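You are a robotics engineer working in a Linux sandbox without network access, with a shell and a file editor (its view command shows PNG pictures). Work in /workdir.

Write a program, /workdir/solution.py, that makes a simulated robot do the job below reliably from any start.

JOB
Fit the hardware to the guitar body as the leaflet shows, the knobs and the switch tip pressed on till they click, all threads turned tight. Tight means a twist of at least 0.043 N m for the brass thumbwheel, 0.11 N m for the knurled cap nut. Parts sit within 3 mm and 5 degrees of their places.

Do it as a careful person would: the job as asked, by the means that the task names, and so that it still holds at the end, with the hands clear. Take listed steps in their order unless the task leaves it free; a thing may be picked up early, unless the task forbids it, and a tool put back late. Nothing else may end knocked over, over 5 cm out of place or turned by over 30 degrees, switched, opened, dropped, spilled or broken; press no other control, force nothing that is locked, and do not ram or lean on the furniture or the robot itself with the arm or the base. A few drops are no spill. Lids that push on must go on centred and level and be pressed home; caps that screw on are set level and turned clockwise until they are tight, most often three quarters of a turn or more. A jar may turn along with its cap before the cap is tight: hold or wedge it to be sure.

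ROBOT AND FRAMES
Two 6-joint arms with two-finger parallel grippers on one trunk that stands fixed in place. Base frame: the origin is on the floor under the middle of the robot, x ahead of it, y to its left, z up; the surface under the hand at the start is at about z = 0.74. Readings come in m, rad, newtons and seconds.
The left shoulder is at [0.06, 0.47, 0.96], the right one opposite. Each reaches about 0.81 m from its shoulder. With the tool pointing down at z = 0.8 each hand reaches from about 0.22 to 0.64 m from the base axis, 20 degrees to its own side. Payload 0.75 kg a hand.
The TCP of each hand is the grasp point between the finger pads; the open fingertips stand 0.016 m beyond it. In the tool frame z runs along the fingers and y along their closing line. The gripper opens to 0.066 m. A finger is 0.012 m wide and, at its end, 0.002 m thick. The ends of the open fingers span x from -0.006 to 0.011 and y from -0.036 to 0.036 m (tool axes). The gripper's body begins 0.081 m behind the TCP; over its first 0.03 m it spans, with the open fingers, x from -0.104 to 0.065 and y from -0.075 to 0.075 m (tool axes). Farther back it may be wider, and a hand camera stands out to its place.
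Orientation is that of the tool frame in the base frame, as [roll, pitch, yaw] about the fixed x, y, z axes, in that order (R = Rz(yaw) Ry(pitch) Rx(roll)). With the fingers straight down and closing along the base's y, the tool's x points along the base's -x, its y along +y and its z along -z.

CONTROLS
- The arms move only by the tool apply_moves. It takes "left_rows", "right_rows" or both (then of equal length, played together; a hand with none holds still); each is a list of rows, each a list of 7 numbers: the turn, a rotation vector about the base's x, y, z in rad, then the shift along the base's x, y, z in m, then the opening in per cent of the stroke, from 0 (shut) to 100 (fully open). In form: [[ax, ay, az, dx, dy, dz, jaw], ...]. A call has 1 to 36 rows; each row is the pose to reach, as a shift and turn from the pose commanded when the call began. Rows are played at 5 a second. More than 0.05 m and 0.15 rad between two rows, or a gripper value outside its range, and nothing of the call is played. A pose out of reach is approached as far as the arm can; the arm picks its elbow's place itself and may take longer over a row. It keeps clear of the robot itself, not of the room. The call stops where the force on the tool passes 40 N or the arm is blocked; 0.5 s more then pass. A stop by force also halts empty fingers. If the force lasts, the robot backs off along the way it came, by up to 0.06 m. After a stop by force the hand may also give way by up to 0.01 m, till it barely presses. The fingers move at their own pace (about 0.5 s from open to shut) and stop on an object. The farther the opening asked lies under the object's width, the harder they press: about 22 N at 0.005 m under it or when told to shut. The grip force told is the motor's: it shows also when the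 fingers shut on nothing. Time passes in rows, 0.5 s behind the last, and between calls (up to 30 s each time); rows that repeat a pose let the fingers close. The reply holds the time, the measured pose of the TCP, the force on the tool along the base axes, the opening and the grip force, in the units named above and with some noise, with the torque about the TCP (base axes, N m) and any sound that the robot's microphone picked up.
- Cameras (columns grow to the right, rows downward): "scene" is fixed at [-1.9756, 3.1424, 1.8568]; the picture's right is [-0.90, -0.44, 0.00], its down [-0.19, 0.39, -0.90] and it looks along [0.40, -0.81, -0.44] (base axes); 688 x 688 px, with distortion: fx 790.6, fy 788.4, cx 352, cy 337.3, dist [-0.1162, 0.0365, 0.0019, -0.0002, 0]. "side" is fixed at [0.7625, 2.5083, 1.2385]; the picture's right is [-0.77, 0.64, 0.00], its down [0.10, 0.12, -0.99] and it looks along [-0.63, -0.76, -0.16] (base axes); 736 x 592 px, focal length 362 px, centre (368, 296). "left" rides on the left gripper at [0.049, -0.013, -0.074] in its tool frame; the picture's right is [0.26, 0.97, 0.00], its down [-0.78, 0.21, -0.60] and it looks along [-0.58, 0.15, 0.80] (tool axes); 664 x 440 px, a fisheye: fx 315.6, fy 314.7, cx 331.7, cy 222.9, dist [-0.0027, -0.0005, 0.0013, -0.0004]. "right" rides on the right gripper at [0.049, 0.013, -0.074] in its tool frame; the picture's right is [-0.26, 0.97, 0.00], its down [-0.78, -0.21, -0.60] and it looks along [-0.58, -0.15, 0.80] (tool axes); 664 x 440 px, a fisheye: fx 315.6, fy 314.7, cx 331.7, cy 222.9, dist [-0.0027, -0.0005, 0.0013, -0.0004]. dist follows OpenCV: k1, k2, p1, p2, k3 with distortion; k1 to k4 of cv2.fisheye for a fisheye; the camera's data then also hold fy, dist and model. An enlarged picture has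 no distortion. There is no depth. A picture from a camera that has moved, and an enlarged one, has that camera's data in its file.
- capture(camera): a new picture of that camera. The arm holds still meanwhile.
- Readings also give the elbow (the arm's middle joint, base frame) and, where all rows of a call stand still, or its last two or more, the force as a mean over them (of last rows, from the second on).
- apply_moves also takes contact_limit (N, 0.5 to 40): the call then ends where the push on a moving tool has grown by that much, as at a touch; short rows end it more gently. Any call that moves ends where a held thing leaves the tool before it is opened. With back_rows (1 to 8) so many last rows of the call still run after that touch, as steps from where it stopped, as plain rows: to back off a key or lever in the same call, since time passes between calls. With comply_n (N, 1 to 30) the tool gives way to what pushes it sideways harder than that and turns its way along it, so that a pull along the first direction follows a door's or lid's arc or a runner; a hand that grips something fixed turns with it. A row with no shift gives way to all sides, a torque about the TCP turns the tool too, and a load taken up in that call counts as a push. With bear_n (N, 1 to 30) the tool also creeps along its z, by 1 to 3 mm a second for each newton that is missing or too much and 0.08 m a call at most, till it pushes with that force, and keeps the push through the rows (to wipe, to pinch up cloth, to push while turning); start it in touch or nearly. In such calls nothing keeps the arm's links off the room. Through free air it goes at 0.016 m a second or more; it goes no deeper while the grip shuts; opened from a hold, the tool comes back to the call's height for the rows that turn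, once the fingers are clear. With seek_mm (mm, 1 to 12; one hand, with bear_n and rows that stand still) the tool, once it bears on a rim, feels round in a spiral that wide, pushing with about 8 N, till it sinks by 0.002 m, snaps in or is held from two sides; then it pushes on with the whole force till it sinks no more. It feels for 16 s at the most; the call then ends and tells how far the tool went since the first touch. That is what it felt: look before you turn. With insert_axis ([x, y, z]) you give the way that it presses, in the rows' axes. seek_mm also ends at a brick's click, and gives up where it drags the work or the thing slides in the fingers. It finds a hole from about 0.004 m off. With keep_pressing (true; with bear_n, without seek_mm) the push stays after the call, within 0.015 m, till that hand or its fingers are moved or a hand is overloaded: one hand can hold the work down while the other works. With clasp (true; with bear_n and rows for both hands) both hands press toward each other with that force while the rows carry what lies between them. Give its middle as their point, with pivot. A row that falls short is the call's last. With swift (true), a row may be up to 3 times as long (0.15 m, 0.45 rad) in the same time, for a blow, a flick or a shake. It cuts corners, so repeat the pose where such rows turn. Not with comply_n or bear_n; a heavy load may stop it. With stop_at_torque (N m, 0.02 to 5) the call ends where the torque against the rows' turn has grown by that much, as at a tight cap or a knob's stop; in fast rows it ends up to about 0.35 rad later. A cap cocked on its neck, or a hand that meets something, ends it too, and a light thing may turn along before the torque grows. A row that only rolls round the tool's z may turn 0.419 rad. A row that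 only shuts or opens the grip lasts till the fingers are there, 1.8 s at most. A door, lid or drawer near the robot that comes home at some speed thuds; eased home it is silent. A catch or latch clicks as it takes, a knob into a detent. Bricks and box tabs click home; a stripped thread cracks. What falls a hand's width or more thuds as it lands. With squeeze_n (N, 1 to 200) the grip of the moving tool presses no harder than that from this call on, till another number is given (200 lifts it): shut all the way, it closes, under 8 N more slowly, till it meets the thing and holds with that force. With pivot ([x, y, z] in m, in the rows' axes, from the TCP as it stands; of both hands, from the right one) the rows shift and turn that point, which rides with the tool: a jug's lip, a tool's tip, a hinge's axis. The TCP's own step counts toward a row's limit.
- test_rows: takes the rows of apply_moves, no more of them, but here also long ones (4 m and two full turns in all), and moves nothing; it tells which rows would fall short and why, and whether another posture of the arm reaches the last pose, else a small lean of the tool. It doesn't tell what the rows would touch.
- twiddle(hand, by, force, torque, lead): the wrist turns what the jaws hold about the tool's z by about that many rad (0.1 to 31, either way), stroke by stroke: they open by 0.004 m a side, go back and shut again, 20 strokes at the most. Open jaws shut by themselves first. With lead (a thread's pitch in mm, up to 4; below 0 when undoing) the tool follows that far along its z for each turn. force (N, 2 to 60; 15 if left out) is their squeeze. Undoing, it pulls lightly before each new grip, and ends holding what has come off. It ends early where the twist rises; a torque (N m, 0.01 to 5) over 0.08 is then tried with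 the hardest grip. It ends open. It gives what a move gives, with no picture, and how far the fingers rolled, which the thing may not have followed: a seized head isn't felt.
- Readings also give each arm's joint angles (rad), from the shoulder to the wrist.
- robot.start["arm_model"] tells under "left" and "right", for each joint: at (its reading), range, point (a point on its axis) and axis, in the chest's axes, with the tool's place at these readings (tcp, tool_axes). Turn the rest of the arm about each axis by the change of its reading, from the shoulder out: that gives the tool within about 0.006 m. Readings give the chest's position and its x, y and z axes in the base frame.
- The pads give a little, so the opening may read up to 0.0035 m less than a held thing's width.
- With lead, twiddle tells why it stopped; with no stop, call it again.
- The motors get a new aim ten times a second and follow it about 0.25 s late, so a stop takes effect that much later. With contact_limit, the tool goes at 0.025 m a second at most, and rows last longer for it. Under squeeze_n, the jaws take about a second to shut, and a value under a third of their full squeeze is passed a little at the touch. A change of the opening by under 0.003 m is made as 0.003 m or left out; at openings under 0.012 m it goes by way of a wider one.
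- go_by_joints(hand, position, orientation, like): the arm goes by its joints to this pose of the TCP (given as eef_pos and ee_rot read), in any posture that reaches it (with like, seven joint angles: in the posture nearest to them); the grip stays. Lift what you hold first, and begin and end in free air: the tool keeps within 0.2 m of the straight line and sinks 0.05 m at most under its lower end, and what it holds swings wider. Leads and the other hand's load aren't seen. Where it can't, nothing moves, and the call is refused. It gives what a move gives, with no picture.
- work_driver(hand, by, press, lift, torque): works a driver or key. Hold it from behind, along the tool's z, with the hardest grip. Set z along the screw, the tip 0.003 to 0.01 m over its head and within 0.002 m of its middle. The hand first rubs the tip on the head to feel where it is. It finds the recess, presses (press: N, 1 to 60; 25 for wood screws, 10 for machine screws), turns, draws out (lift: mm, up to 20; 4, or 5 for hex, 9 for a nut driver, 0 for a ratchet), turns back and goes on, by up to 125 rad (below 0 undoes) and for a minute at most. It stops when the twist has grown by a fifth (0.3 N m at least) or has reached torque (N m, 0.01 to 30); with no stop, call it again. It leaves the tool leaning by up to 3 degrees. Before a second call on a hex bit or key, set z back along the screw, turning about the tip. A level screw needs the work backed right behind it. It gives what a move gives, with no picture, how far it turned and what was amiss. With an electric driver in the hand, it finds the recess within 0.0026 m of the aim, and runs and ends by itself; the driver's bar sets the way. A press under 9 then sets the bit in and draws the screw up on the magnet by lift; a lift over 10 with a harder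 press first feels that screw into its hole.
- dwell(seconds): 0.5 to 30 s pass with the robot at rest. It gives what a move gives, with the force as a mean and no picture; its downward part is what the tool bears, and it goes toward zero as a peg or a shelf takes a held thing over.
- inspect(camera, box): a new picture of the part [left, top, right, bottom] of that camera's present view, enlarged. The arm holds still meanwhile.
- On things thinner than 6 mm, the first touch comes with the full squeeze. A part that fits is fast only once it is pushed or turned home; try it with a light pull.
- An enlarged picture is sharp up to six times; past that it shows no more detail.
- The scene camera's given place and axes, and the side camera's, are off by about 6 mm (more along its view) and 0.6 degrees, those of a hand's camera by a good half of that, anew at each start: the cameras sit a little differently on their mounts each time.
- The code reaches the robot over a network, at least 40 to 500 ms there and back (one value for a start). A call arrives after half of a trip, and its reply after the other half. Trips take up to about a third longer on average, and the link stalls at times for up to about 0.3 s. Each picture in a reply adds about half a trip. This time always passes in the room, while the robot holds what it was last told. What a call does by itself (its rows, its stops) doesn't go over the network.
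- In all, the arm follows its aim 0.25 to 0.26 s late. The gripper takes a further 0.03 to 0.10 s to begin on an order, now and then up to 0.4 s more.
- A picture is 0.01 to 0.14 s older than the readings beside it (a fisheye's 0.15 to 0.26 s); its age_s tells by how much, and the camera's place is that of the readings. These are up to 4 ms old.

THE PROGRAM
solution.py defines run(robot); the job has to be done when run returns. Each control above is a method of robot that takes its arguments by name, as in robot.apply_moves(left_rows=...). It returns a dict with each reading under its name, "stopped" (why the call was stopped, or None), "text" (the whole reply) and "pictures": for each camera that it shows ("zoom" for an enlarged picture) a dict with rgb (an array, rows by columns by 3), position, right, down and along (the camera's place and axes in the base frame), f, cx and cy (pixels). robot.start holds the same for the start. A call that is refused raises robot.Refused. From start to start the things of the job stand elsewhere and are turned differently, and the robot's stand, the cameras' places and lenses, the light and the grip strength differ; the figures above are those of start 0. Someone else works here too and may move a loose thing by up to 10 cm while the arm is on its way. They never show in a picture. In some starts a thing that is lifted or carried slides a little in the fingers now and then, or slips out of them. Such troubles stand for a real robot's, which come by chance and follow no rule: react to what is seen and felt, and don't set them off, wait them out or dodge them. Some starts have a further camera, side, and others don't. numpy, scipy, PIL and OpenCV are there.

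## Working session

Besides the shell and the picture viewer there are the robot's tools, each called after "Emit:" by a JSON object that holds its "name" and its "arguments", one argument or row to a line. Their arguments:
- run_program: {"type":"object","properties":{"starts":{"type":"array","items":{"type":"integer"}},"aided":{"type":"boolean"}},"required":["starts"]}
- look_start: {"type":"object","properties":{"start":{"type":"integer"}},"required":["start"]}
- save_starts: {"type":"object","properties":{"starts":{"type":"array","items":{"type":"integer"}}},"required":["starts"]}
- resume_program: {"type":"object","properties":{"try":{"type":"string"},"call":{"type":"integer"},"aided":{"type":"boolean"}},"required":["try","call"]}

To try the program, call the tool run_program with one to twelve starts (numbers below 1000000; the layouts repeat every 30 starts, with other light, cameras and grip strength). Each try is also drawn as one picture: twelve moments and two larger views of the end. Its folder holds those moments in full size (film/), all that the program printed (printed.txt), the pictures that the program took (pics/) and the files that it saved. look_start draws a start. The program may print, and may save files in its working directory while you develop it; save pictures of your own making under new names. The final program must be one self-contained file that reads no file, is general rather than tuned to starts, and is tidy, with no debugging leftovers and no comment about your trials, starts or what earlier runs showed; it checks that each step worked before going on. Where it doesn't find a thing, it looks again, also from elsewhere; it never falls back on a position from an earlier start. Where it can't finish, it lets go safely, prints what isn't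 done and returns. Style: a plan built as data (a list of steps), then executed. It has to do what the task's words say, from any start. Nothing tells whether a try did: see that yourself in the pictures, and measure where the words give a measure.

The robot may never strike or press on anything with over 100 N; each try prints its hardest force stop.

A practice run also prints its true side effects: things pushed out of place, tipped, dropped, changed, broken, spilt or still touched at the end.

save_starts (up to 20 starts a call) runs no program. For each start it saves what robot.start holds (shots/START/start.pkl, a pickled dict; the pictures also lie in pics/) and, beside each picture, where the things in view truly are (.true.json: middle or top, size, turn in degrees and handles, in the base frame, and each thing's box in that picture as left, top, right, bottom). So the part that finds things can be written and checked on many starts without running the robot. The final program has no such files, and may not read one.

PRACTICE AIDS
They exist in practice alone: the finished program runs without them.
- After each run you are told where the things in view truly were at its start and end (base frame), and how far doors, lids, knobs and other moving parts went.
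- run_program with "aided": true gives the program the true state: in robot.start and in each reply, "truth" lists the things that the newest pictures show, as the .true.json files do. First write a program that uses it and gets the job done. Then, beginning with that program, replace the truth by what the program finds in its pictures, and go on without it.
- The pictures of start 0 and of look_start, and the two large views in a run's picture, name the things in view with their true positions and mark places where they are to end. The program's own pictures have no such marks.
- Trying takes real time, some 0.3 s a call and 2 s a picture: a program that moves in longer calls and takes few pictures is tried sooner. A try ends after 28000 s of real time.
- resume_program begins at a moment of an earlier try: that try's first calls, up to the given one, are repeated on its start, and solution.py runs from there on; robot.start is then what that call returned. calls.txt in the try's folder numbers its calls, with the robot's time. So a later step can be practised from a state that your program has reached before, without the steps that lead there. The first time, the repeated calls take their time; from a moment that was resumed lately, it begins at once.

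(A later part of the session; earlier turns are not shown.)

```bash
cd /workdir; ls runs/034_start416 | head -30; ls runs/034_start416/pics | wc -l; cat runs/034_start416/printed.txt | tail -60; cmp solution.py /tmp/final_031.py && echo same
```

```text
calls.txt
film
film.png
pics
printed.txt
solution.py
604
done: look over the table
done: bring the guitar body within reach
done: thumbwheel onto the near post
done: thumbwheel onto the far post
bridge onto the posts: the bridge slipped out of the fingers
bridge onto the posts: the bridge is not home
bridge onto the posts: the bridge is not home
bridge onto the posts: the bridge is not home
bridge onto the posts: the bridge is not home
bridge onto the posts: the bridge is not home
bridge onto the posts: the bridge is not home
bridge onto the posts: the bridge is not home
NOT done: bridge onto the posts
NOT done: tailpiece onto the studs
NOT done: cap nut onto the near stud
NOT done: cap nut onto the far stud
NOT done: cream pickup into the neck cavity
NOT done: black pickup into the bridge cavity
NOT done: knob onto the first shaft
NOT done: knob onto the second shaft
NOT done: switch tip onto the lever
same
```

```bash
cd /workdir; wc -l src/*.py; cat src/85_steps.py
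```

```text
   119 src/00_head.py
   268 src/10_picture.py
    63 src/20_hand.py
   113 src/30_guitar.py
   163 src/35_parts.py
    39 src/36_colour.py
   109 src/37_recognise.py
    50 src/40_kin.py
   273 src/50_arm.py
   116 src/55_chart.py
   105 src/60_world.py
   154 src/65_scene.py
   205 src/70_grasp.py
   298 src/80_job.py
   388 src/85_steps.py
   101 src/90_plan.py
  2564 total
# ---------------------------------------------------------------- the steps

WORK_PLACE = np.array([0.335, -0.045])
HANDLE = PINS["near post"]
SWING_AREA = 0.015   # the greater, the less a towed guitar swings round
PROBE = 5.5 * MM     # how far past a mouth a part is aimed while it feels for it
HOME = 1.8 * MM      # how much too high a fitted part may seem to sit
WRIST_SWING = 2.8
EMPTY_WIDTH = 13 * MM     # fingers that shut farther have no thumbwheel or nut between them


def get_ready(bench, step):
    """Calibrate the cameras and the arms, and chart the table."""
    for arm in bench.arms.values():
        arm.jump(pose((0.27, -0.38 * arm.mirror, 0.98), DOWN))
        arm.grip(STROKE, 2)
        picture = arm.look()
        arm.cloth, picture.blockers = cloth_tone(picture), []
        arm.mount = calibrate_mount(picture, arm.mount, STROKE)
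    bench.use("right")
    bench.search_guitar()
    bench.study_guitar()
    bench.use("left")
    bench.study_guitar()
    pictures = bench.survey()
    bench.use("right")
    bench.scene.update(pictures + bench.survey(), complete=True)


def towed_through(guitar):
    """The cells that the guitar sweeps when it is towed by its handle to the work place."""
    swept = np.zeros(GRID_X.shape, bool)
    handle, yaw = carry(guitar, HANDLE.place)[:2], yaw_of(guitar)
    way = (WORK_PLACE - handle) / 12
    for _ in range(13):
        frame = flat_pose(*handle, 0, yaw) @ pose(-HANDLE.place)
        swept |= footprint(placed(BODY_OUTLINE, frame), 25 * MM)
        lever = handle - frame[:2, 3]
        handle, yaw = handle + way, yaw + (lever[0] * way[1] - lever[1] * way[0]) / SWING_AREA
    return swept


def bring_guitar_near(bench, step):
    """Tow the guitar by a bridge post to where a hand can stand upright over each of its threads."""
    for _ in range(4):
        bench.use("right")
        bench.study_guitar(GUITAR_VIEWS[1:2])
        if norm(carry(bench.tracker.guitar, HANDLE.place)[:2] - WORK_PLACE) < 15 * MM:
            bench.kept_clear[:] = False
            return
        bench.kept_clear = towed_through(bench.tracker.guitar)
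        bench.clear(bench.kept_clear)
        arm = bench.use("right")

        def grasp(guitar):
            post = carry(guitar, HANDLE.place + Z * 3.5 * MM)
            way = WORK_PLACE - post[:2]
            azimuth = arm.bearing(post) + wrap(2 * (np.arctan2(way[0], -way[1]) - arm.bearing(post))) / 2
            return arm.fingertips_at(post, azimuth)

        arm.jaw = 24 * MM
        arm.travel(arm.drawn_in(raised(grasp(bench.tracker.guitar), 35 * MM)))
        guitar = bench.glance_at_guitar()
        if guitar is None:
            continue
        tool = grasp(guitar)
        arm.settle(tool, 1.5 * MM, 1 * MM)
        arm.grip(0)
        goal = pose(np.r_[WORK_PLACE - carry(guitar, HANDLE.place)[:2], 0]) @ tool
        lead = np.zeros(3)
        for _ in range(4):
            miss = arm.move(pose(lead) @ goal, 8 * MM)[:3] - lead
            if norm(miss[:2]) < 6 * MM or arm.width < 2 * MM or arm.reply["stopped"]:
                break
            lead = np.clip(lead + miss * (1, 1, 0.5), -40 * MM, 40 * MM)
        bench.let_go(20 * MM)
        bench.search_guitar()
    raise Trouble("the guitar body can't be brought within reach")


def lowest_in_hand(bench, step):
    """The pose to which the fingers take the step's part."""
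    return raised(bench.tracker.guitar @ step.seat, step.let_go)


def fetch(bench, step):
    """Get the step's part into the hand that fits it, held so that it can be put in its place."""
    arm = bench.arms[step.kind.side]

    def fitting_grasp(part):
        aloft = part.middle[2] > TABLE_Z + part.kind.middle[2] + 5 * MM
        propped = part.kind in (NUT, KNOB, TIP) and aloft and len(bench.scene.floors_at(part)) > 1
        if part.tilt > 10 * DEG or propped:
            return None
        room = Room(bench.scene.heights(part))
        grasps = islice(room.grasps(arm, part, bench.failed_grasps, lambda grasp: (
            abs(grasp.lean) <= step.lean and grasp.offset < 10 * MM and abs(grasp.askew(part)) < DEG)), 20)
        for spare, grasp in product((12 * MM, 6 * MM), grasps):
            grasp.pad_x = PAD_X if step.lean else 1 * MM
            held = grasp.held(part, grasp.tool(part))
            if next(room.spins(arm, held, lowest_in_hand(bench, step), spare), None) is not None:
                return grasp
        return None

    for _ in range(8):
        bench.clear(footprint(shadow(Part(step.kind, bench.tracker.guitar @ step.seat).solid), 10 * MM))
        part = bench.find(step.kind, fitting_grasp)
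        grasp = fitting_grasp(part)
        if grasp is None:
            bench.restage(part)
            continue
        bench.use(arm.side)
        if bench.pick(part, grasp):
            return
    raise Trouble(f"the {step.kind.name} can't be picked up")


def line_up(bench, step):
    """Hold the part over its place. Returns the tool pose for each depth of the part's foot in it."""
    arm = bench.arm
    room = Room(bench.scene.heights())
    spin = next((spin for spare in (6 * MM, 1 * MM)
                 for spin in room.spins(arm, arm.held, lowest_in_hand(bench, step), spare)), None)
    if spin is None:
        raise Trouble(f"the {step.kind.name} sits badly in the fingers")

    def tool_at(guitar, depth):
        entry = raised(step.seat, step.entry - step.seat[2, 3] - depth)
        tool = guitar @ entry @ flat_pose(0, 0, 0, spin) @ inverse(arm.held.frame)
        if step.lean:
            return tool
        foot = carry(tool, arm.held.frame[:3, 3])
        tool = pose(rotation=turn_onto(tool[:3, 2], -guitar[:3, 2]) @ tool[:3, :3])
        return pose(foot - carry(tool, arm.held.frame[:3, 3])) @ tool

    for height in (18 * MM, 70 * MM):
        arm.travel(arm.drawn_in(tool_at(bench.tracker.guitar, -height)))
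        bench.look_in_hand()
        guitar = bench.glance_at_guitar()
        if guitar is not None:
            return lambda depth: tool_at(guitar, depth)
    raise Trouble("the guitar body is not where it was")


def depth_in(arm, tool_at):
    """How far the held part's foot is below the mouth of its place."""
    foot = arm.held.frame[:3, 3]
    return (carry(tool_at(0), foot) - carry(arm.tool, foot))[2]


def rub(arm, tool, radii):
    """Circle round a pose that lies beyond what the held part touches, once for each radius."""
    middle = carry(tool, arm.held.frame[:3, 3])
    angles = np.arange(1, 8 * len(radii) + 1) * np.pi / 4
    radii = np.repeat(radii, 8)
    places = middle + radii[:, None] * circle(0, 1, angles)
    wag = 0 if arm.held.kind.round else 0.35 / arm.held.kind.half_length
    yaws = wag * radii * np.sin(angles * 0.375)
    arm.follow([flat_pose(*place, yaw) @ pose(-middle) @ tool for place, yaw in zip(places, yaws)],
               keen=0.001)


def is_in(arm, tool_at, step):
    """Whether the held part is past the mouth of its place."""
    return depth_in(arm, tool_at) > min(0.5 * PROBE, 0.4 * step.depth)


def let_down(arm, tool_at, depth):
    """Lower a part that is past the mouth of its place, wiggling it where it binds."""
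    for beyond in np.array([1.5, 3.5, 6]) * MM:
        arm.move(tool_at(depth + beyond), 3 * MM)
        if depth_in(arm, tool_at) > depth - 2.5 * MM:
            return True
        rub(arm, tool_at(depth + beyond), [1 * MM])
    arm.move(tool_at(depth + 3.5 * MM), 3 * MM)
    return depth_in(arm, tool_at) > 0.55 * depth


def insert(bench, step):
    """Feel the held part into the mouth of its place and let it down as far as it goes without force."""
    arm = bench.arm
    for attempt in range(5):
        tool_at = line_up(bench, step)
        arm.settle(tool_at(-3.5 * MM), 0.5 * MM, 1.5 * MM)
        arm.move(tool_at(PROBE), 2.5 * MM)
        for radii in np.array([(1, 1.5), (2, 2.5), (3, 3.5), (4, 4.5)])[:4 if attempt else 3] * MM:
            if not is_in(arm, tool_at, step):
                rub(arm, tool_at(PROBE), radii)
        if is_in(arm, tool_at, step) and let_down(arm, tool_at, step.depth):
            return tool_at
        arm.move(tool_at(-10 * MM), 5 * MM)
    raise Trouble(f"the {step.kind.name} won't go into its place")


def seen_at_seat(bench, step):
    """How high over its place the step's part is seen from where the hand is; infinite if it is not."""
    arm = bench.arm
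    guitar = bench.glance_at_guitar(Part(step.kind, bench.tracker.guitar @ step.seat))
    seat = (bench.tracker.guitar if guitar is None else guitar) @ step.seat
    picture = arm.look(Part(step.kind, seat).surroundings(10 * MM))
    shown = step.kind.top() if step.seat[2, 3] < 0 else step.kind
    sight = flat_pose(0, 0, 0, np.arctan2(*(seat - arm.camera)[1::-1, 3]))
    doubt = (np.array([0.03, 0.8, 3]) * MM, 0.5 * DEG)
    lifts = np.arange(0, step.entry - step.seat[2, 3] + 1 * MM, 2.5 * MM)
    part = max((refined(picture, Part(shown, raised(seat, lift)), doubt, sight) for lift in lifts),
               key=lambda part: part.merit)
    off = (inverse(seat) @ part.frame)[:3, 3]
    upright = angle_between(part.frame[:3, 2], seat[:3, 2]) < 4 * DEG
    return off[2] if part.merit > 0.5 and norm(off[:2]) < 2 * MM and upright else np.inf


def height_at_seat(bench, step):
    """How high over its place the step's part sits. If it seems not to be home, look from aside, too."""
    arm = bench.arm
    arm.grip(STROKE, 2)
    height = seen_at_seat(bench, step)
    part = Part(step.kind, bench.tracker.guitar @ step.seat)
    for tool in bench.from_aside(part, arm.bearing(part.middle), LEANS[LEANS > 20 * DEG]):
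        if height > HOME:
            arm.travel(bench.hover(tool))
            height = min(height, seen_at_seat(bench, step))
    return height


def sign_off(bench, step, home):
    """Count a part as fitted if it is home."""
    if not home:
        raise Trouble(f"the {step.kind.name} is not home")
    bench.scene.forget(carry(bench.tracker.guitar, step.seat[:3, 3]))
    bench.tracker.fitted.append(Part(step.kind, step.seat))


def look_if_left_on(bench, step):
    """Note a part that a mishap has left at its place, where wide pictures may not show it."""
    arm = bench.use(step.kind.side)
    seat = bench.tracker.guitar @ step.seat
    top = carry(seat, Z * step.kind.height)
    arm.travel(bench.hover(arm.fingertips_at(top, arm.bearing(top))))
    height = height_at_seat(bench, step)
    bench.scene.forget(top)
    if height < np.inf:
        part = Part(step.kind, raised(seat, height))
        spins_freely = step.kind is WHEEL and height < HOME     # as it does when it is upside down
        bench.scene.enter(part.turned_over() if spins_freely else part)
    else:
        cocked = raised(seat, step.entry - step.seat[2, 3] - min(step.depth, 9 * MM))
        bench.examine(Part(step.kind, cocked), least=GOOD_MERIT)


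def push_till_click(arm, tool):
    """Press straight down to a pose's height, harder and harder, until a click is heard. Then ease off."""
    arm.heard, start = "", arm.tool
    for force in (6, 10, 14, 18, 22, 26):
        arm.move(raised(start, arm.tool[2, 3] - start[2, 3] - 3 * MM), press=force)
        if arm.clicked or arm.tool[2, 3] < tool[2, 3] - 5 * MM or arm.force[2] > 30 or arm.reply["stopped"]:
            break
    arm.grip(arm.jaw, 2)
    return arm.clicked


def press_from_above(bench, step, height):
    """Press with shut fingers on a part that sits at a height over its place. Tells if it is home then."""
    arm = bench.arm
    top = carry(bench.tracker.guitar @ step.seat, Z * (step.kind.height + step.kind.crest))
    tool = arm.fingertips_at(top, arm.bearing(top))
    arm.travel(arm.drawn_in(raised(tool, HOVER)))
    arm.grip(0)
    arm.settle(raised(tool, 4 * MM + max(0, height)), 0.6 * MM)
    arm.move(raised(tool, height - 1 * MM), 3 * MM)
    clicked = push_till_click(arm, tool)
    arm.move(arm.drawn_in(raised(tool, HOVER)))
    return clicked or height_at_seat(bench, step) < HOME


def set_in(bench, step):
    """Lower a part onto its pins or into its cavity."""
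    fetch(bench, step)
    insert(bench, step)
    bench.let_go()
    height = height_at_seat(bench, step)
    sign_off(bench, step, height < HOME or (height < np.inf and press_from_above(bench, step, height)))


def press_on(bench, step):
    """Put a part on its shaft and press it until it clicks."""
    clicked = False
    with suppress(Stuck):
        fetch(bench, step)
        arm = bench.arm
        arm.heard = ""
        tool_at = insert(bench, step)
        clicked = arm.clicked or push_till_click(arm, tool_at(step.entry - step.seat[2, 3]))
        if not clicked:
            bench.look_in_hand()
            if not is_in(arm, tool_at, step):
                raise Trouble(f"the {step.kind.name} missed its shaft")
        bench.let_go()
    if not clicked:
        height = height_at_seat(bench, step)
        clicked = height < np.inf and press_from_above(bench, step, height)
    sign_off(bench, step, clicked)


def roll(arm, joints, angle, pace, **options):
    """Turn only the wrist, to an angle, with the other joints aimed at the given readings."""
    angles = np.linspace(arm.joints[5], angle, int(abs(angle - arm.joints[5]) / pace) + 2)[1:]
    arm.play([arm.aim(np.r_[joints[:5], value], 0) for value in angles], **options)


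def start_thread(bench, step):
    """Set the held part on a thread's end and give it a first turn, until a light pull shows it is on."""
    arm = bench.arm
    for _ in range(5):
        tool_at = line_up(bench, step)
        roll(arm, arm.joints, -WRIST_SWING, 0.4)
        foot = carry(tool_at(0), arm.held.frame[:3, 3])
        start = pose(rotation=turn_onto(arm.tool[:3, 2], tool_at(0)[:3, 2]) @ arm.tool[:3, :3])
        start = pose(foot - carry(start, arm.held.frame[:3, 3])) @ start
        arm.settle(raised(start, 3.5 * MM), 0.5 * MM, 1.5 * MM)
        arm.move(raised(start, -PROBE), 2.5 * MM)
        rub(arm, raised(start, -PROBE), np.array([1.0, 1.5]) * MM)
        centred = pose((*foot[:2], start[2, 3] - PROBE), start)
        roll(arm, arm.joints_for(centred, arm.joints), WRIST_SWING, 0.25)
        if arm.holds_fast():
            return
        arm.move(raised(arm.tool, 10 * MM))
    raise Trouble(f"the {step.kind.name} won't take on its thread")


def stroke(arm, axis, torque, slow):
    """Grip what stands on an upright axis and turn it clockwise, at most until it resists with a torque.

    In a slow stroke it lies in the middle of the pads, where it can't roll out of them."""
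    start, end, pace = (0.0, 1.1, 0.05) if slow else (-WRIST_SWING, WRIST_SWING, 0.2)
    roll(arm, arm.joints_for(leaning(axis, 0, arm.bearing(axis))), start, 0.4)
    tool = pose(axis, turn_onto(arm.tool[:3, 2], -Z) @ arm.tool[:3, :3]) @ pose(-X * 2.5 * MM * slow)
    arm.settle(tool, 1.2 * MM, 1 * MM, tries=4)
    joints = arm.joints_for(tool, arm.joints)
    arm.jaw = 0
    arm.play([arm.aim(joints, 0)] * 3)
    if arm.width > EMPTY_WIDTH:
        roll(arm, joints, end, pace, stop_at_torque=torque)
    return "torque" in (arm.reply["stopped"] or "")


def turn_tight(bench, step, torque, snug):
    """Turn a part on its thread until it has twice resisted with a torque. Returns whether it has.

    Fast strokes run it down; once it is snug, slow ones follow."""
    arm = bench.use(step.kind.side)
    opening = 2 * step.kind.half_width + 11 * MM
    hub = np.r_[step.seat[:2, 3], step.fingertips + FINGER_TIP]
    axis = carry(bench.tracker.guitar, hub)
    arm.travel(raised(leaning(axis, 0, arm.bearing(axis)), HOVER))
    guitar = bench.glance_at_guitar()
    if guitar is not None:
        axis = carry(guitar, hub)
    arm.jaw = opening
    arm.move(leaning(axis, 0, arm.bearing(axis)), 10 * MM)
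    slow_strokes, stops = 3 * snug, 0
    for _ in range(13):
        resisted = stroke(arm, axis, torque, slow_strokes > 0)
        gripped = arm.width > EMPTY_WIDTH
        arm.grip(opening, 2)
        stops = resisted + (stops if slow_strokes > 0 else 0)
        slow_strokes = 3 if resisted else slow_strokes - 1
        if stops == 2 or not gripped:
            break
    arm.move(raised(arm.tool, HOVER), 10 * MM)
    return stops == 2


def screw_on(bench, step):
    """Put a part on its thread and turn it tight, with some torque to spare."""
    with suppress(Stuck):
        fetch(bench, step)
        (insert if step.depth > PROBE else start_thread)(bench, step)
        bench.let_go()
    height = np.inf
    for again, spare in enumerate((0.03, 0.03, 0.03, 0.015, 0.015)):
        tight = turn_tight(bench, step, step.torque + spare, height < HOME)
        height = height_at_seat(bench, step)
        spins_freely = step.kind is WHEEL and again
        if height == np.inf or (height < HOME and (tight or spins_freely)):
            break
    sign_off(bench, step, tight and height < HOME)
```

```bash
cd /workdir; cat src/90_plan.py; head -c 3000 runs/034_start416/calls.txt; wc -l runs/034_start416/calls.txt; ls runs/034_start416/pics | sed -n 1,700p | grep png | tail -150 | tr '\n' ' '
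```

```text
# ---------------------------------------------------------------- the plan

TRIES = 8


@dataclass
class Step:
    """One step. Heights are those over the guitar's top face."""
    title: str
    action: Callable
    kind: Kind = None
    seat: np.ndarray = None     # the fitted part's pose in the guitar's frame
    entry: float = 0.0          # the height at which its foot meets the pin or cavity
    depth: float = 0.0          # how far it goes in from there without force
    lean: float = 30 * DEG      # the most that the hand may lean with it
    fingertips: float = 0.0     # the fingertips' height while they turn it
    torque: float = 0.0         # the twist at which it is tight
    let_go: float = 0.0         # how far over its seat it still is when the fingers let it go


def on_pins(title, action, kind, names, height, depth, **more):
    """The step for a part whose foot ends at a height on the named pins. Its figures are in mm."""
    middle = np.mean([PINS[name].place for name in names], 0)
    seat = pose(middle + Z * height * MM)
    return Step(title, action, kind, seat, PINS[names[0]].height, depth * MM, **more)


def in_cavity(kind, name):
    seat = pose(CAVITIES[name] - Z * CAVITY_DEPTH)
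    return Step(f"{kind.name} into the {name}", set_in, kind, seat, depth=11 * MM)


POSTS, STUDS = ("near post", "far post"), ("near stud", "far stud")
PLAN = [
    Step("look over the table", get_ready),
    Step("bring the guitar body within reach", bring_guitar_near),
    *(on_pins(f"thumbwheel onto the {post}", screw_on, WHEEL, [post], 1.3, 13,
              fingertips=3 * MM, torque=0.043) for post in POSTS),
    on_pins("bridge onto the posts", set_in, BRIDGE, POSTS, 8.7, 10),
    on_pins("tailpiece onto the studs", set_in, TAILPIECE, STUDS, 4.8, 19),
    *(on_pins(f"cap nut onto the {stud}", screw_on, NUT, [stud], 16.5, 1.5, lean=0.0,
              fingertips=21.5 * MM, torque=0.11, let_go=4 * MM) for stud in STUDS),
    in_cavity(CREAM_PICKUP, "neck cavity"),
    in_cavity(BLACK_PICKUP, "bridge cavity"),
    *(on_pins(f"knob onto the {shaft}", press_on, KNOB, [shaft], 3.4, 9)
      for shaft in ("first shaft", "second shaft")),
    on_pins("switch tip onto the lever", press_on, TIP, ["lever"], 13.6, 3.7),
]


def recover(bench, step):
    """After a mishap: put down what is held, and look at the guitar and the loose parts anew."""
    arm = bench.arm
    if arm is None:
        return
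    with suppress(Stuck):
        if arm.held:
            bench.leave_if_stuck()
            arm.rise()
            bench.put_down()
        else:
            bench.let_go()
    arm.grip(STROKE, 2)
    bench.study_guitar(GUITAR_VIEWS[:2])
    if step.kind:
        bench.scene.update(bench.survey())
        look_if_left_on(bench, step)


def carry_out(bench, step):
    """Do a step, trying again after mishaps. Returns whether it is done."""
    for attempt in range(TRIES):
        try:
            if attempt:
                recover(bench, step)
            step.action(bench, step)
            return True
        except bench.mishaps as trouble:
            print(f"{step.title}: {trouble}")
    return False


def stand_down(bench):
    """Let go of what is held, on the table if that can be done, and take the hands away."""
    for way_out in (bench.put_down, bench.let_go):
        if bench.arm and bench.arm.held:
            with suppress(*bench.mishaps):
                way_out()
    for arm in bench.arms.values():
        with suppress(*bench.mishaps):
            bench.park(arm)


def run(robot):
    bench = Bench(robot)
    left = list(PLAN)
    while left and carry_out(bench, left[0]):
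        print("done:", left.pop(0).title)
    stand_down(bench)
    for step in left:
        print("NOT done:", step.title)
1 2.4 s go_by_joints
2 3.4 s apply_moves
3 3.4 s capture
4 5.3 s go_by_joints
5 6.3 s apply_moves
6 6.4 s capture
7 8.9 s go_by_joints
8 9.9 s dwell
9 10.0 s capture
10 16.3 s go_by_joints
11 17.4 s dwell
12 17.5 s inspect
13 19.7 s go_by_joints
14 20.8 s dwell
15 20.9 s inspect
16 23.2 s go_by_joints
17 24.4 s apply_moves
18 24.5 s inspect
19 25.7 s apply_moves
20 27.5 s go_by_joints
21 30.4 s go_by_joints
22 31.5 s dwell
23 31.6 s inspect
24 35.4 s go_by_joints
25 36.5 s dwell
26 36.6 s inspect
27 38.8 s go_by_joints
28 40.0 s apply_moves
29 40.1 s inspect
30 41.2 s apply_moves
31 42.9 s go_by_joints
32 43.9 s dwell
33 44.0 s capture
34 46.0 s go_by_joints
35 47.1 s dwell
36 47.2 s capture
37 48.5 s go_by_joints
38 49.6 s dwell
39 49.7 s capture
40 51.2 s go_by_joints
41 52.3 s dwell
42 52.4 s capture
43 54.0 s go_by_joints
44 55.0 s dwell
45 55.1 s capture
46 57.2 s go_by_joints
47 58.4 s apply_moves
48 58.5 s capture
49 60.5 s go_by_joints
50 61.6 s dwell
51 61.7 s capture
52 62.9 s go_by_joints
53 64.0 s dwell
54 64.1 s capture
55 65.5 s go_by_joints
56 66.7 s dwell
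57 66.8 s capture
58 68.4 s go_by_joints
59 69.5 s dwell
60 69.6 s capture
61 80.8 s go_by_joints
62 81.9 s dwell
63 82.0 s inspect
64 83.6 s go_by_joints
65 85.0 s apply_moves
66 85.1 s inspect
67 86.8 s apply_moves
68 87.8 s apply_moves
69 89.2 s apply_moves
70 95.3 s apply_moves
71 97.9 s apply_moves
72 98.7 s apply_moves
73 99.9 s apply_moves
74 101.3 s apply_moves
75 102.5 s apply_moves
76 104.0 s apply_moves
77 105.9 s go_by_joints
78 107.0 s dwell
79 107.0 s capture
80 114.1 s go_by_joints
81 115.2 s dwell
82 115.3 s inspect
83 118.6 s go_by_joints
84 120.2 s apply_moves
85 120.3 s inspect
86 125.6 s apply_moves
87 127.2 s go_by_joints
88 128.8 s apply_moves
89 128.9 s inspect
90 130.1 s apply_moves
91 131.1 s apply_moves
92 132.3 s apply_moves
93 133.3 s apply_moves
94 134.3 s apply_moves
95 135.7 s apply_moves
96 137.3 s apply_moves
97 137.3 s inspect
98 138.7 s apply_moves
99 140.3 s go_by_joints
100 141.7 s apply_moves
101 141.7 s inspect
102 141.9 s inspect
103 143.4 s apply_moves
104 144.4 s apply_moves
105 145.4 s apply_moves
106 147.0 s apply_moves
107 148.4 s apply_moves
108 149.2 s apply_moves
109 150.4 s apply_moves
110 151.8 s apply_moves
111 152.9 s dwell
112 153.0 s inspect
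113 154.7 s apply_moves
114 157.3 s apply_moves
115 158.3 s apply_moves
116 159.5 s apply_moves
117 165.7 s apply_moves
118 166.7 s apply_moves
119 170.5 s apply_moves
120 171.5 s apply_moves
121 172.5 s apply_moves
122 173.7 s apply_moves
123 183.2 s apply_moves
124 184.2 s apply_moves
125 188.1 s apply_moves
126 189.1 s apply_moves
127 190.3 s apply_moves
128 199.0 s apply_moves
129 200.0 s apply_moves
130 204.0 s apply_moves
131 205.0 s apply_moves
132 206.2 s apply_moves
133 215.7 s apply_moves
134 216.7 s apply_moves
135 220.6 s apply_moves
136 221.5 s apply_moves
137 222.8 s apply_moves
138 226.4 s apply_moves
139 227.7 s apply_moves
140 228.6 s apply_moves
141 229.6 s apply_moves
141283 runs/034_start416/calls.txt
357_left.png 361_zoom.png 365_zoom.png 369_zoom.png 374_zoom.png 378_zoom.png 382_zoom.png 387_zoom.png 391_zoom.png 396_zoom.png 403_zoom.png 415_zoom.png 420_zoom.png 424_zoom.png 428_zoom.png 431_zoom.png 433_zoom.png 439_zoom.png 443_zoom.png 444_zoom.png 462_zoom.png 463_zoom.png 467_zoom.png 468_zoom.png 472_zoom.png 473_zoom.png 494_zoom.png 495_zoom.png 499_zoom.png 500_zoom.png 504_zoom.png 505_zoom.png 513_zoom.png 516_zoom.png 519_left.png 522_left.png 526_left.png 529_left.png 532_left.png 536_zoom.png 537_zoom.png 541_zoom.png 542_zoom.png 546_zoom.png 547_zoom.png 551_zoom.png 556_zoom.png 560_zoom.png 567_zoom.png 576_zoom.png 585_zoom.png 589_zoom.png 590_zoom.png 606_zoom.png 607_zoom.png 611_zoom.png 612_zoom.png 616_zoom.png 617_zoom.png 638_zoom.png 639_zoom.png 643_zoom.png 644_zoom.png 648_zoom.png 649_zoom.png 657_zoom.png 660_zoom.png 663_left.png 667_left.png 670_left.png 673_left.png 676_left.png 680_zoom.png 681_zoom.png 685_zoom.png 686_zoom.png 690_zoom.png 691_zoom.png 695_zoom.png 699_zoom.png 704_zoom.png 713_zoom.png 722_zoom.png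 728_zoom.png 732_zoom.png 733_zoom.png 746_zoom.png 747_zoom.png 751_zoom.png 752_zoom.png 756_zoom.png 757_zoom.png 773_zoom.png 774_zoom.png 778_zoom.png 779_zoom.png 783_zoom.png 784_zoom.png 792_zoom.png 795_zoom.png 799_left.png 802_left.png 805_left.png 808_left.png 811_left.png 815_zoom.png 816_zoom.png 820_zoom.png 821_zoom.png 825_zoom.png 826_zoom.png 830_zoom.png 834_zoom.png 839_zoom.png 849_zoom.png 858_zoom.png 862_zoom.png 866_zoom.png 871_zoom.png 878_zoom.png 882_zoom.png 883_zoom.png 900_zoom.png 901_zoom.png 905_zoom.png 906_zoom.png 910_zoom.png 911_zoom.png 929_zoom.png 930_zoom.png 934_zoom.png 935_zoom.png 939_zoom.png 940_zoom.png 948_zoom.png 951_zoom.png 954_left.png 957_left.png 960_left.png 963_left.png 966_left.png 970_zoom.png 971_zoom.png 975_zoom.png 976_zoom.png 980_zoom.png 981_zoom.png 985_zoom.png 990_zoom.png 994_zoom.png 
```

```bash
cd /workdir; cat dev/replay.py; cat src/37_recognise.py; cat src/36_colour.py
```

```text
"""Replay step 0 of a final-build run from its saved pictures."""
exec(open('/workdir/dev/util.py').read())
def loadpic(p):
    j=json.load(open(p[:-3]+'json')); j['rgb']=cv2.imread(p)[:,:,::-1]; return j
def replay(run,upto=None):
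    d=f'/workdir/runs/{run}/pics/'
    S=pickle.load(open('/workdir/shots/328/start.pkl','rb'))
    files=sorted(glob.glob(d+'*.png'),key=lambda f:int(os.path.basename(f).split('_')[0]))
    class R: start=S; Refused=Exception
    b=Bench(R)
    nominal={s:a.mount.copy() for s,a in b.arms.items()}
    for s,a in b.arms.items():
        a.lens=Lens(loadpic(d+f'000_{s}.png'))
    queue=[f for f in files if not os.path.basename(f).startswith('000')]
    b.queue=queue; b.seen=[]
    def patch(a):
        def goto(target,*x,**k):
            j=a.joints_for(target)
            if j is not None: a.joints=j
        a.jump=a.travel=goto
        a.rise=lambda:None
        def grip(w,*x,**k): a.jaw=w
        a.grip=grip
        def look(points=None):
            f=queue.pop(0); data=loadpic(f); assert (points is None)==('zoom' not in f),f
            if points is None:
                a.joints=a.chain.solve(campose(data)@inverse(nominal[a.side]),a.joints)[0]
            else:
                # enlarged pictures are turned toward their box: keep the place, and the planned turn
                want=a.chain.forward(a.joints)@nominal[a.side]; c=campose(data)
                a.joints=a.chain.solve(c@inverse(nominal[a.side]),a.joints)[0]
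            p=a.picture(data); p.file=f; b.seen.append(p); return p
        a.look=look
    for a in b.arms.values(): patch(a)
    return b
# ---------------------------------------------------------------- parts in close pictures

def colour_match(picture, part):
    """How much of what is in view of a part has its colours."""
    solid = part.solid[::3]
    seen, pixels = picture.sight(np.vstack([part.middle + share * (solid - part.middle)
                                            for share in (0.3, 0.55, 0.8)]))
    if not seen.any():
        return 0.0
    shares = colour_shares(picture.colours(pixels[seen][None])[0], picture.cloth)
    return float(blend(shares, part.kind.colours).mean())


def refined(picture, part, spread, axes=np.eye(4), reaches=(6, 4, 3, 2, 1.5, 1)):
    """A part fitted to a picture. spread holds the doubts of its place and its turn in the given axes."""
    to_camera = inverse(picture.camera)
    start = to_camera @ part.frame
    fit = fit_edges(picture, part.kind.edges, start, start, spread_of(*spread, to_camera @ axes),
                    reaches, faint=2.0)
    fixed = spread_of(0.01 * MM, 0.01 * DEG)
    outline, marks = (fit_edges(picture, edges_at, fit.frame, fit.frame, fixed, [1], faint)
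                      for edges_at, faint in ((part.kind.outline, 2.0), (part.kind.marks, 3.5)))
    part = Part(part.kind, picture.camera @ fit.frame)
    part.merit = outline.share * min(1, outline.matched / 15)
    if marks.matched + marks.missed:
        part.merit += (0.6 if part.kind.round else 1.0) * (marks.share - 0.5)
    part.merit *= min(1, 0.2 + 2.5 * colour_match(picture, part))
    return part


def slid(picture, part, edges_at, reach):
    """A part moved, level and within reach, to where its edges fit a picture best."""
    seen = inverse(picture.camera) @ part.frame
    middle = carry(seen, part.kind.middle)
    swing, merit = best_shift(picture, edges_at(seen).seen_from(seen), reach / norm(middle), 6.0)
    eye, ray = picture.camera[:3, 3], picture.camera[:3, :3] @ swing @ middle
    shift = eye + ray * (part.middle[2] - eye[2]) / ray[2] - part.middle
    return Part(part.kind, pose(shift) @ part.frame, merit)


def settled(picture, part, uneven=0.0):
    """A part fitted to a picture as resting on a floor, which may be uneven by some height."""
    rolls = part.kind.round and part.lying
    tilt = 15 * DEG if uneven else 3 * DEG if rolls else 0.7 * DEG
    part = refined(picture, part, ((4 * MM, 4 * MM, (0.7 if part.kind.round else 1.3) * MM + uneven / 2),
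                                   (tilt, tilt, 12 * DEG if rolls else 4 * DEG)))
    part.merit -= 0.12 * bool(uneven)
    return part


def likelihood(part):
    return part.merit + (0.06 if part.kind.round else 0.12) * (part.tilt < 5 * DEG)


def fits_near(picture, kind, near, floors, reach):
    """Parts of a kind fitted to a picture within reach of another part, resting on each of the floors."""
    trials = [Part(kind, kind.resting(near.middle, rotation, floors[0]))
              for rotation in kind.attitudes(yaw_of(near.frame), len(floors) > 1)]
    trials = ([slid(picture, trials[0], kind.outline, reach)]
              + sorted((slid(picture, trial, kind.edges, reach) for trial in trials),
                       key=lambda trial: -trial.merit - 1.0 * (trial.tilt < DEG))[:5])
    for trial in trials:
        ray = trial.middle - picture.camera[:3, 3]
        for floor in floors:
            yield settled(picture, Part(kind, pose(ray * (floor - floors[0]) / ray[2]) @ trial.frame))
        if len(floors) > 1:
            yield settled(picture, trial, np.ptp(floors))


def readings(picture, guess, floors):
    """What may lie near a guess in a close picture, on one of the floors: the likeliest parts."""
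    kinds = next(kinds for kinds in LOOKALIKES if guess.kind in kinds)
    found = [part for kind in kinds for part in fits_near(picture, kind, guess, floors, 10 * MM)]
    best = max(found, key=likelihood)
    if not best.kind.round and best.merit < 1.2:
        found += [part for near in [best] + best.shifted()
                  for part in fits_near(picture, guess.kind, near, floors, 5 * MM)]
    for part in found:
        part.merit -= 0.15 * (part.kind is not guess.kind and not part.kind.round)
    return sorted(found, key=likelihood)[::-1]


def agreed(pictures, parts):
    """The one of several parts that fits all the pictures best."""
    def checked(part):
        fits = [refined(picture, part, (1 * MM, 3 * DEG), reaches=(4, 3, 2, 1)) for picture in pictures]
        middle = np.mean([fit.middle for fit in fits], 0)
        step = np.mean([difference(fit.frame, part.frame) for fit in fits], 0)
        scatter = max(norm(fit.middle - middle) for fit in fits)
        return Part(part.kind, nudged(part.frame, step), np.mean([fit.merit for fit in fits]) - 30 * scatter)

    return max(map(checked, parts), key=likelihood)


def in_hand(picture, part, tool):
    """A held part fitted to a picture, allowing for its having slid or swung in the fingers."""
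    steady = refined(picture, part, ((1 * MM, 0.4 * MM, 1.3 * MM), np.array([0.7, 3, 0.7]) * DEG), tool)
    if steady.merit > (0.8 if part.kind.round else 1.1):
        return steady
    pinch = carry(tool, (PAD_X, 0, FINGER_TIP - 4 * MM))
    swung = [part.seen_from(pose(pinch) @ pose(rotation=turn(tool[:3, 1] * swing * DEG)) @ pose(-pinch))
             for swing in (0, 7, -7, 15, -15)]
    trials = [slid(picture, Part(trial.kind, raised(trial.frame, -drop * MM)), trial.kind.edges, 1.5 * MM)
              for trial in swung + part.shifted() for drop in (-3, 0, 3, 6)]
    moved = [refined(picture, trial, ((1.5 * MM, 0.4 * MM, 2.5 * MM), np.array([1, 6, 1]) * DEG), tool)
             for trial in sorted(trials, key=lambda trial: -trial.merit)[:3]]
    return max([steady] + moved, key=lambda fit: fit.merit + 0.1 * (fit is steady))


# ---------------------------------------------------------------- colours
# A tone is the logarithm of green, of red over green and of blue over green, less the cloth's.

COLOURS = {"cloth": (0, 0, 0), "cream": (0.65, 0.28, -0.01), "chrome": (0.6, 0.245, 0.11),
           "black": (-0.58, 0.25, 0.125), "gold": (0.3, 0.46, -0.63), "board": (0.3, 0.44, -0.21),
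           "body": (0.03, 0.66, -0.15), "flank": (-0.45, 0.81, -0.6)}
TONE_SCALE = np.array([0.3, 0.06, 0.06], np.float32)
GLARE = 215     # from this level on, a pixel's red may have been cut off


def tones(rgb):
    red, green, blue = np.moveaxis(np.log(rgb + 4), -1, 0)
    return np.stack([green, red - green, blue - green], -1)


def cloth_tone(picture):
    """The tone of the cloth, which is the greenest thing on the table."""
    x, y = np.meshgrid(np.arange(0.22, 0.75, 0.01), np.arange(-0.55, 0.55, 0.01))
    seen, pixels = picture.sight(np.c_[x.ravel(), y.ravel(), np.full(x.size, TABLE_Z)])
    samples = tones(picture.colours(pixels[seen][None], cv2.GaussianBlur(picture.image, (0, 0), 1.5))[0])
    return np.median(samples[samples[:, 1] < np.percentile(samples[:, 1], 15) + 0.12], 0)


def colour_shares(rgb, cloth):
    """For each of the COLOURS, how much every pixel looks like it."""
    scaled = tones(rgb) - cloth
    scaled[(rgb[..., 0] > GLARE) & (scaled[..., 1] < COLOURS["cream"][1]), 1] = COLOURS["cream"][1]
    scaled /= TONE_SCALE
    likeness = np.array([1 / (1 + ((scaled - np.float32(tone) / TONE_SCALE) ** 2).sum(-1))
                         for tone in COLOURS.values()], np.float32)
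    likeness *= likeness * likeness
    return dict(zip(COLOURS, likeness / likeness.sum(0)))


def blend(shares, colours):
    """The sum of the shares of some colours, each by its weight."""
    return sum(weight * shares[colour] for colour, weight in colours.items())
```

```bash
cd /workdir; cat > /tmp/mont.py <<'E'
import cv2,sys,numpy as np
d=sys.argv[1]; names=sys.argv[3:]
ims=[]
for n in names:
    im=cv2.imread(f'{d}/{n}_zoom.png')
    s=min(520/im.shape[1],400/im.shape[0]); im=cv2.resize(im,None,fx=s,fy=s,interpolation=cv2.INTER_AREA)
    c=np.zeros((400,520,3),np.uint8); c[:im.shape[0],:im.shape[1]]=im
    cv2.putText(c,n,(5,25),0,0.8,(0,0,255),2); ims.append(c)
while len(ims)%3: ims.append(np.zeros_like(ims[0]))
cv2.imwrite(sys.argv[2],np.vstack([np.hstack(ims[i:i+3]) for i in range(0,len(ims),3)]))
E
python3 /tmp/mont.py runs/034_start416/pics /tmp/m416.png 444 462 463 468 473 495 500 505 537; sed -n 440,560p runs/034_start416/calls.txt | tr '\n' ';'
```

```text
440 743.0 s apply_moves;441 744.0 s apply_moves;442 745.2 s apply_moves;443 746.5 s apply_moves;444 747.5 s apply_moves;445 747.6 s inspect;446 748.0 s inspect;447 749.3 s apply_moves;448 751.0 s go_by_joints;449 752.5 s apply_moves;450 752.5 s inspect;451 753.0 s inspect;452 754.7 s apply_moves;453 757.3 s go_by_joints;454 758.7 s apply_moves;455 758.8 s inspect;456 759.2 s inspect;457 760.3 s apply_moves;458 761.5 s apply_moves;459 762.9 s apply_moves;460 763.9 s apply_moves;461 764.7 s apply_moves;462 767.2 s go_by_joints;463 768.3 s dwell;464 768.4 s inspect;465 770.5 s go_by_joints;466 771.6 s dwell;467 771.7 s inspect;468 773.5 s go_by_joints;469 774.6 s dwell;470 774.6 s capture;471 776.7 s go_by_joints;472 777.8 s dwell;473 777.8 s capture;474 779.1 s go_by_joints;475 780.1 s dwell;476 780.2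 s capture;477 781.7 s go_by_joints;478 782.8 s dwell;479 782.9 s capture;480 784.5 s go_by_joints;481 785.6 s dwell;482 785.7 s capture;483 791.5 s go_by_joints;484 792.9 s apply_moves;485 793.9 s apply_moves;486 794.0 s inspect;487 794.4 s inspect;488 795.8 s apply_moves;489 797.5 s go_by_joints;490 798.9 s apply_moves;491 799.0 s inspect;492 799.3 s inspect;493 801.0 s apply_moves;494 803.6 s go_by_joints;495 805.0 s apply_moves;496 805.1 s inspect;497 805.5 s inspect;498 808.1 s apply_moves;499 810.2 s go_by_joints;500 811.6 s apply_moves;501 811.7 s inspect;502 823.2 s apply_moves;503 824.8 s go_by_joints;504 826.1 s apply_moves;505 826.1 s inspect;506 837.5 s apply_moves;507 839.2 s go_by_joints;508 840.6 s apply_moves;509 840.6 s inspect;510 841.8 s apply_moves;511 842.8 s apply_moves;512 844.0 s apply_moves;513 845.0 s apply_moves;514 846.4 s apply_moves;515 848.1 s apply_moves;516 848.1 s inspect;517 849.8 s apply_moves;518 852.4 s go_by_joints;519 854.2 s apply_moves;520 855.9 s apply_moves;521 856.7 s apply_moves;522 858.1 s apply_moves;523 859.5 s apply_moves;524 861.0 s dwell;525 861.1 s inspect;526 864.4 s apply_moves;527 865.4 s apply_moves;528 866.6 s apply_moves;529 867.6 s apply_moves;530 868.6 s apply_moves;531 870.0 s apply_moves;532 871.6 s apply_moves;533 871.7 s inspect;534 873.5 s apply_moves;535 876.1 s go_by_joints;536 877.5 s apply_moves;537 877.6 s inspect;538 877.8 s inspect;539 879.2 s apply_moves;540 880.2 s apply_moves;541 881.2 s apply_moves;542 882.6 s apply_moves;543 884.0 s apply_moves;544 886.5 s apply_moves;545 887.9 s apply_moves;546 890.3 s apply_moves;547 891.9 s apply_moves;548 894.3 s apply_moves;549 895.7 s apply_moves;550 896.5 s apply_moves;551 897.9 s apply_moves;552 899.3 s apply_moves;553 900.3 s apply_moves;554 900.4 s inspect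;555 900.7 s inspect;556 902.3 s apply_moves;557 903.7 s go_by_joints;558 905.1 s apply_moves;559 905.2 s inspect;560 905.5 s inspect;
```

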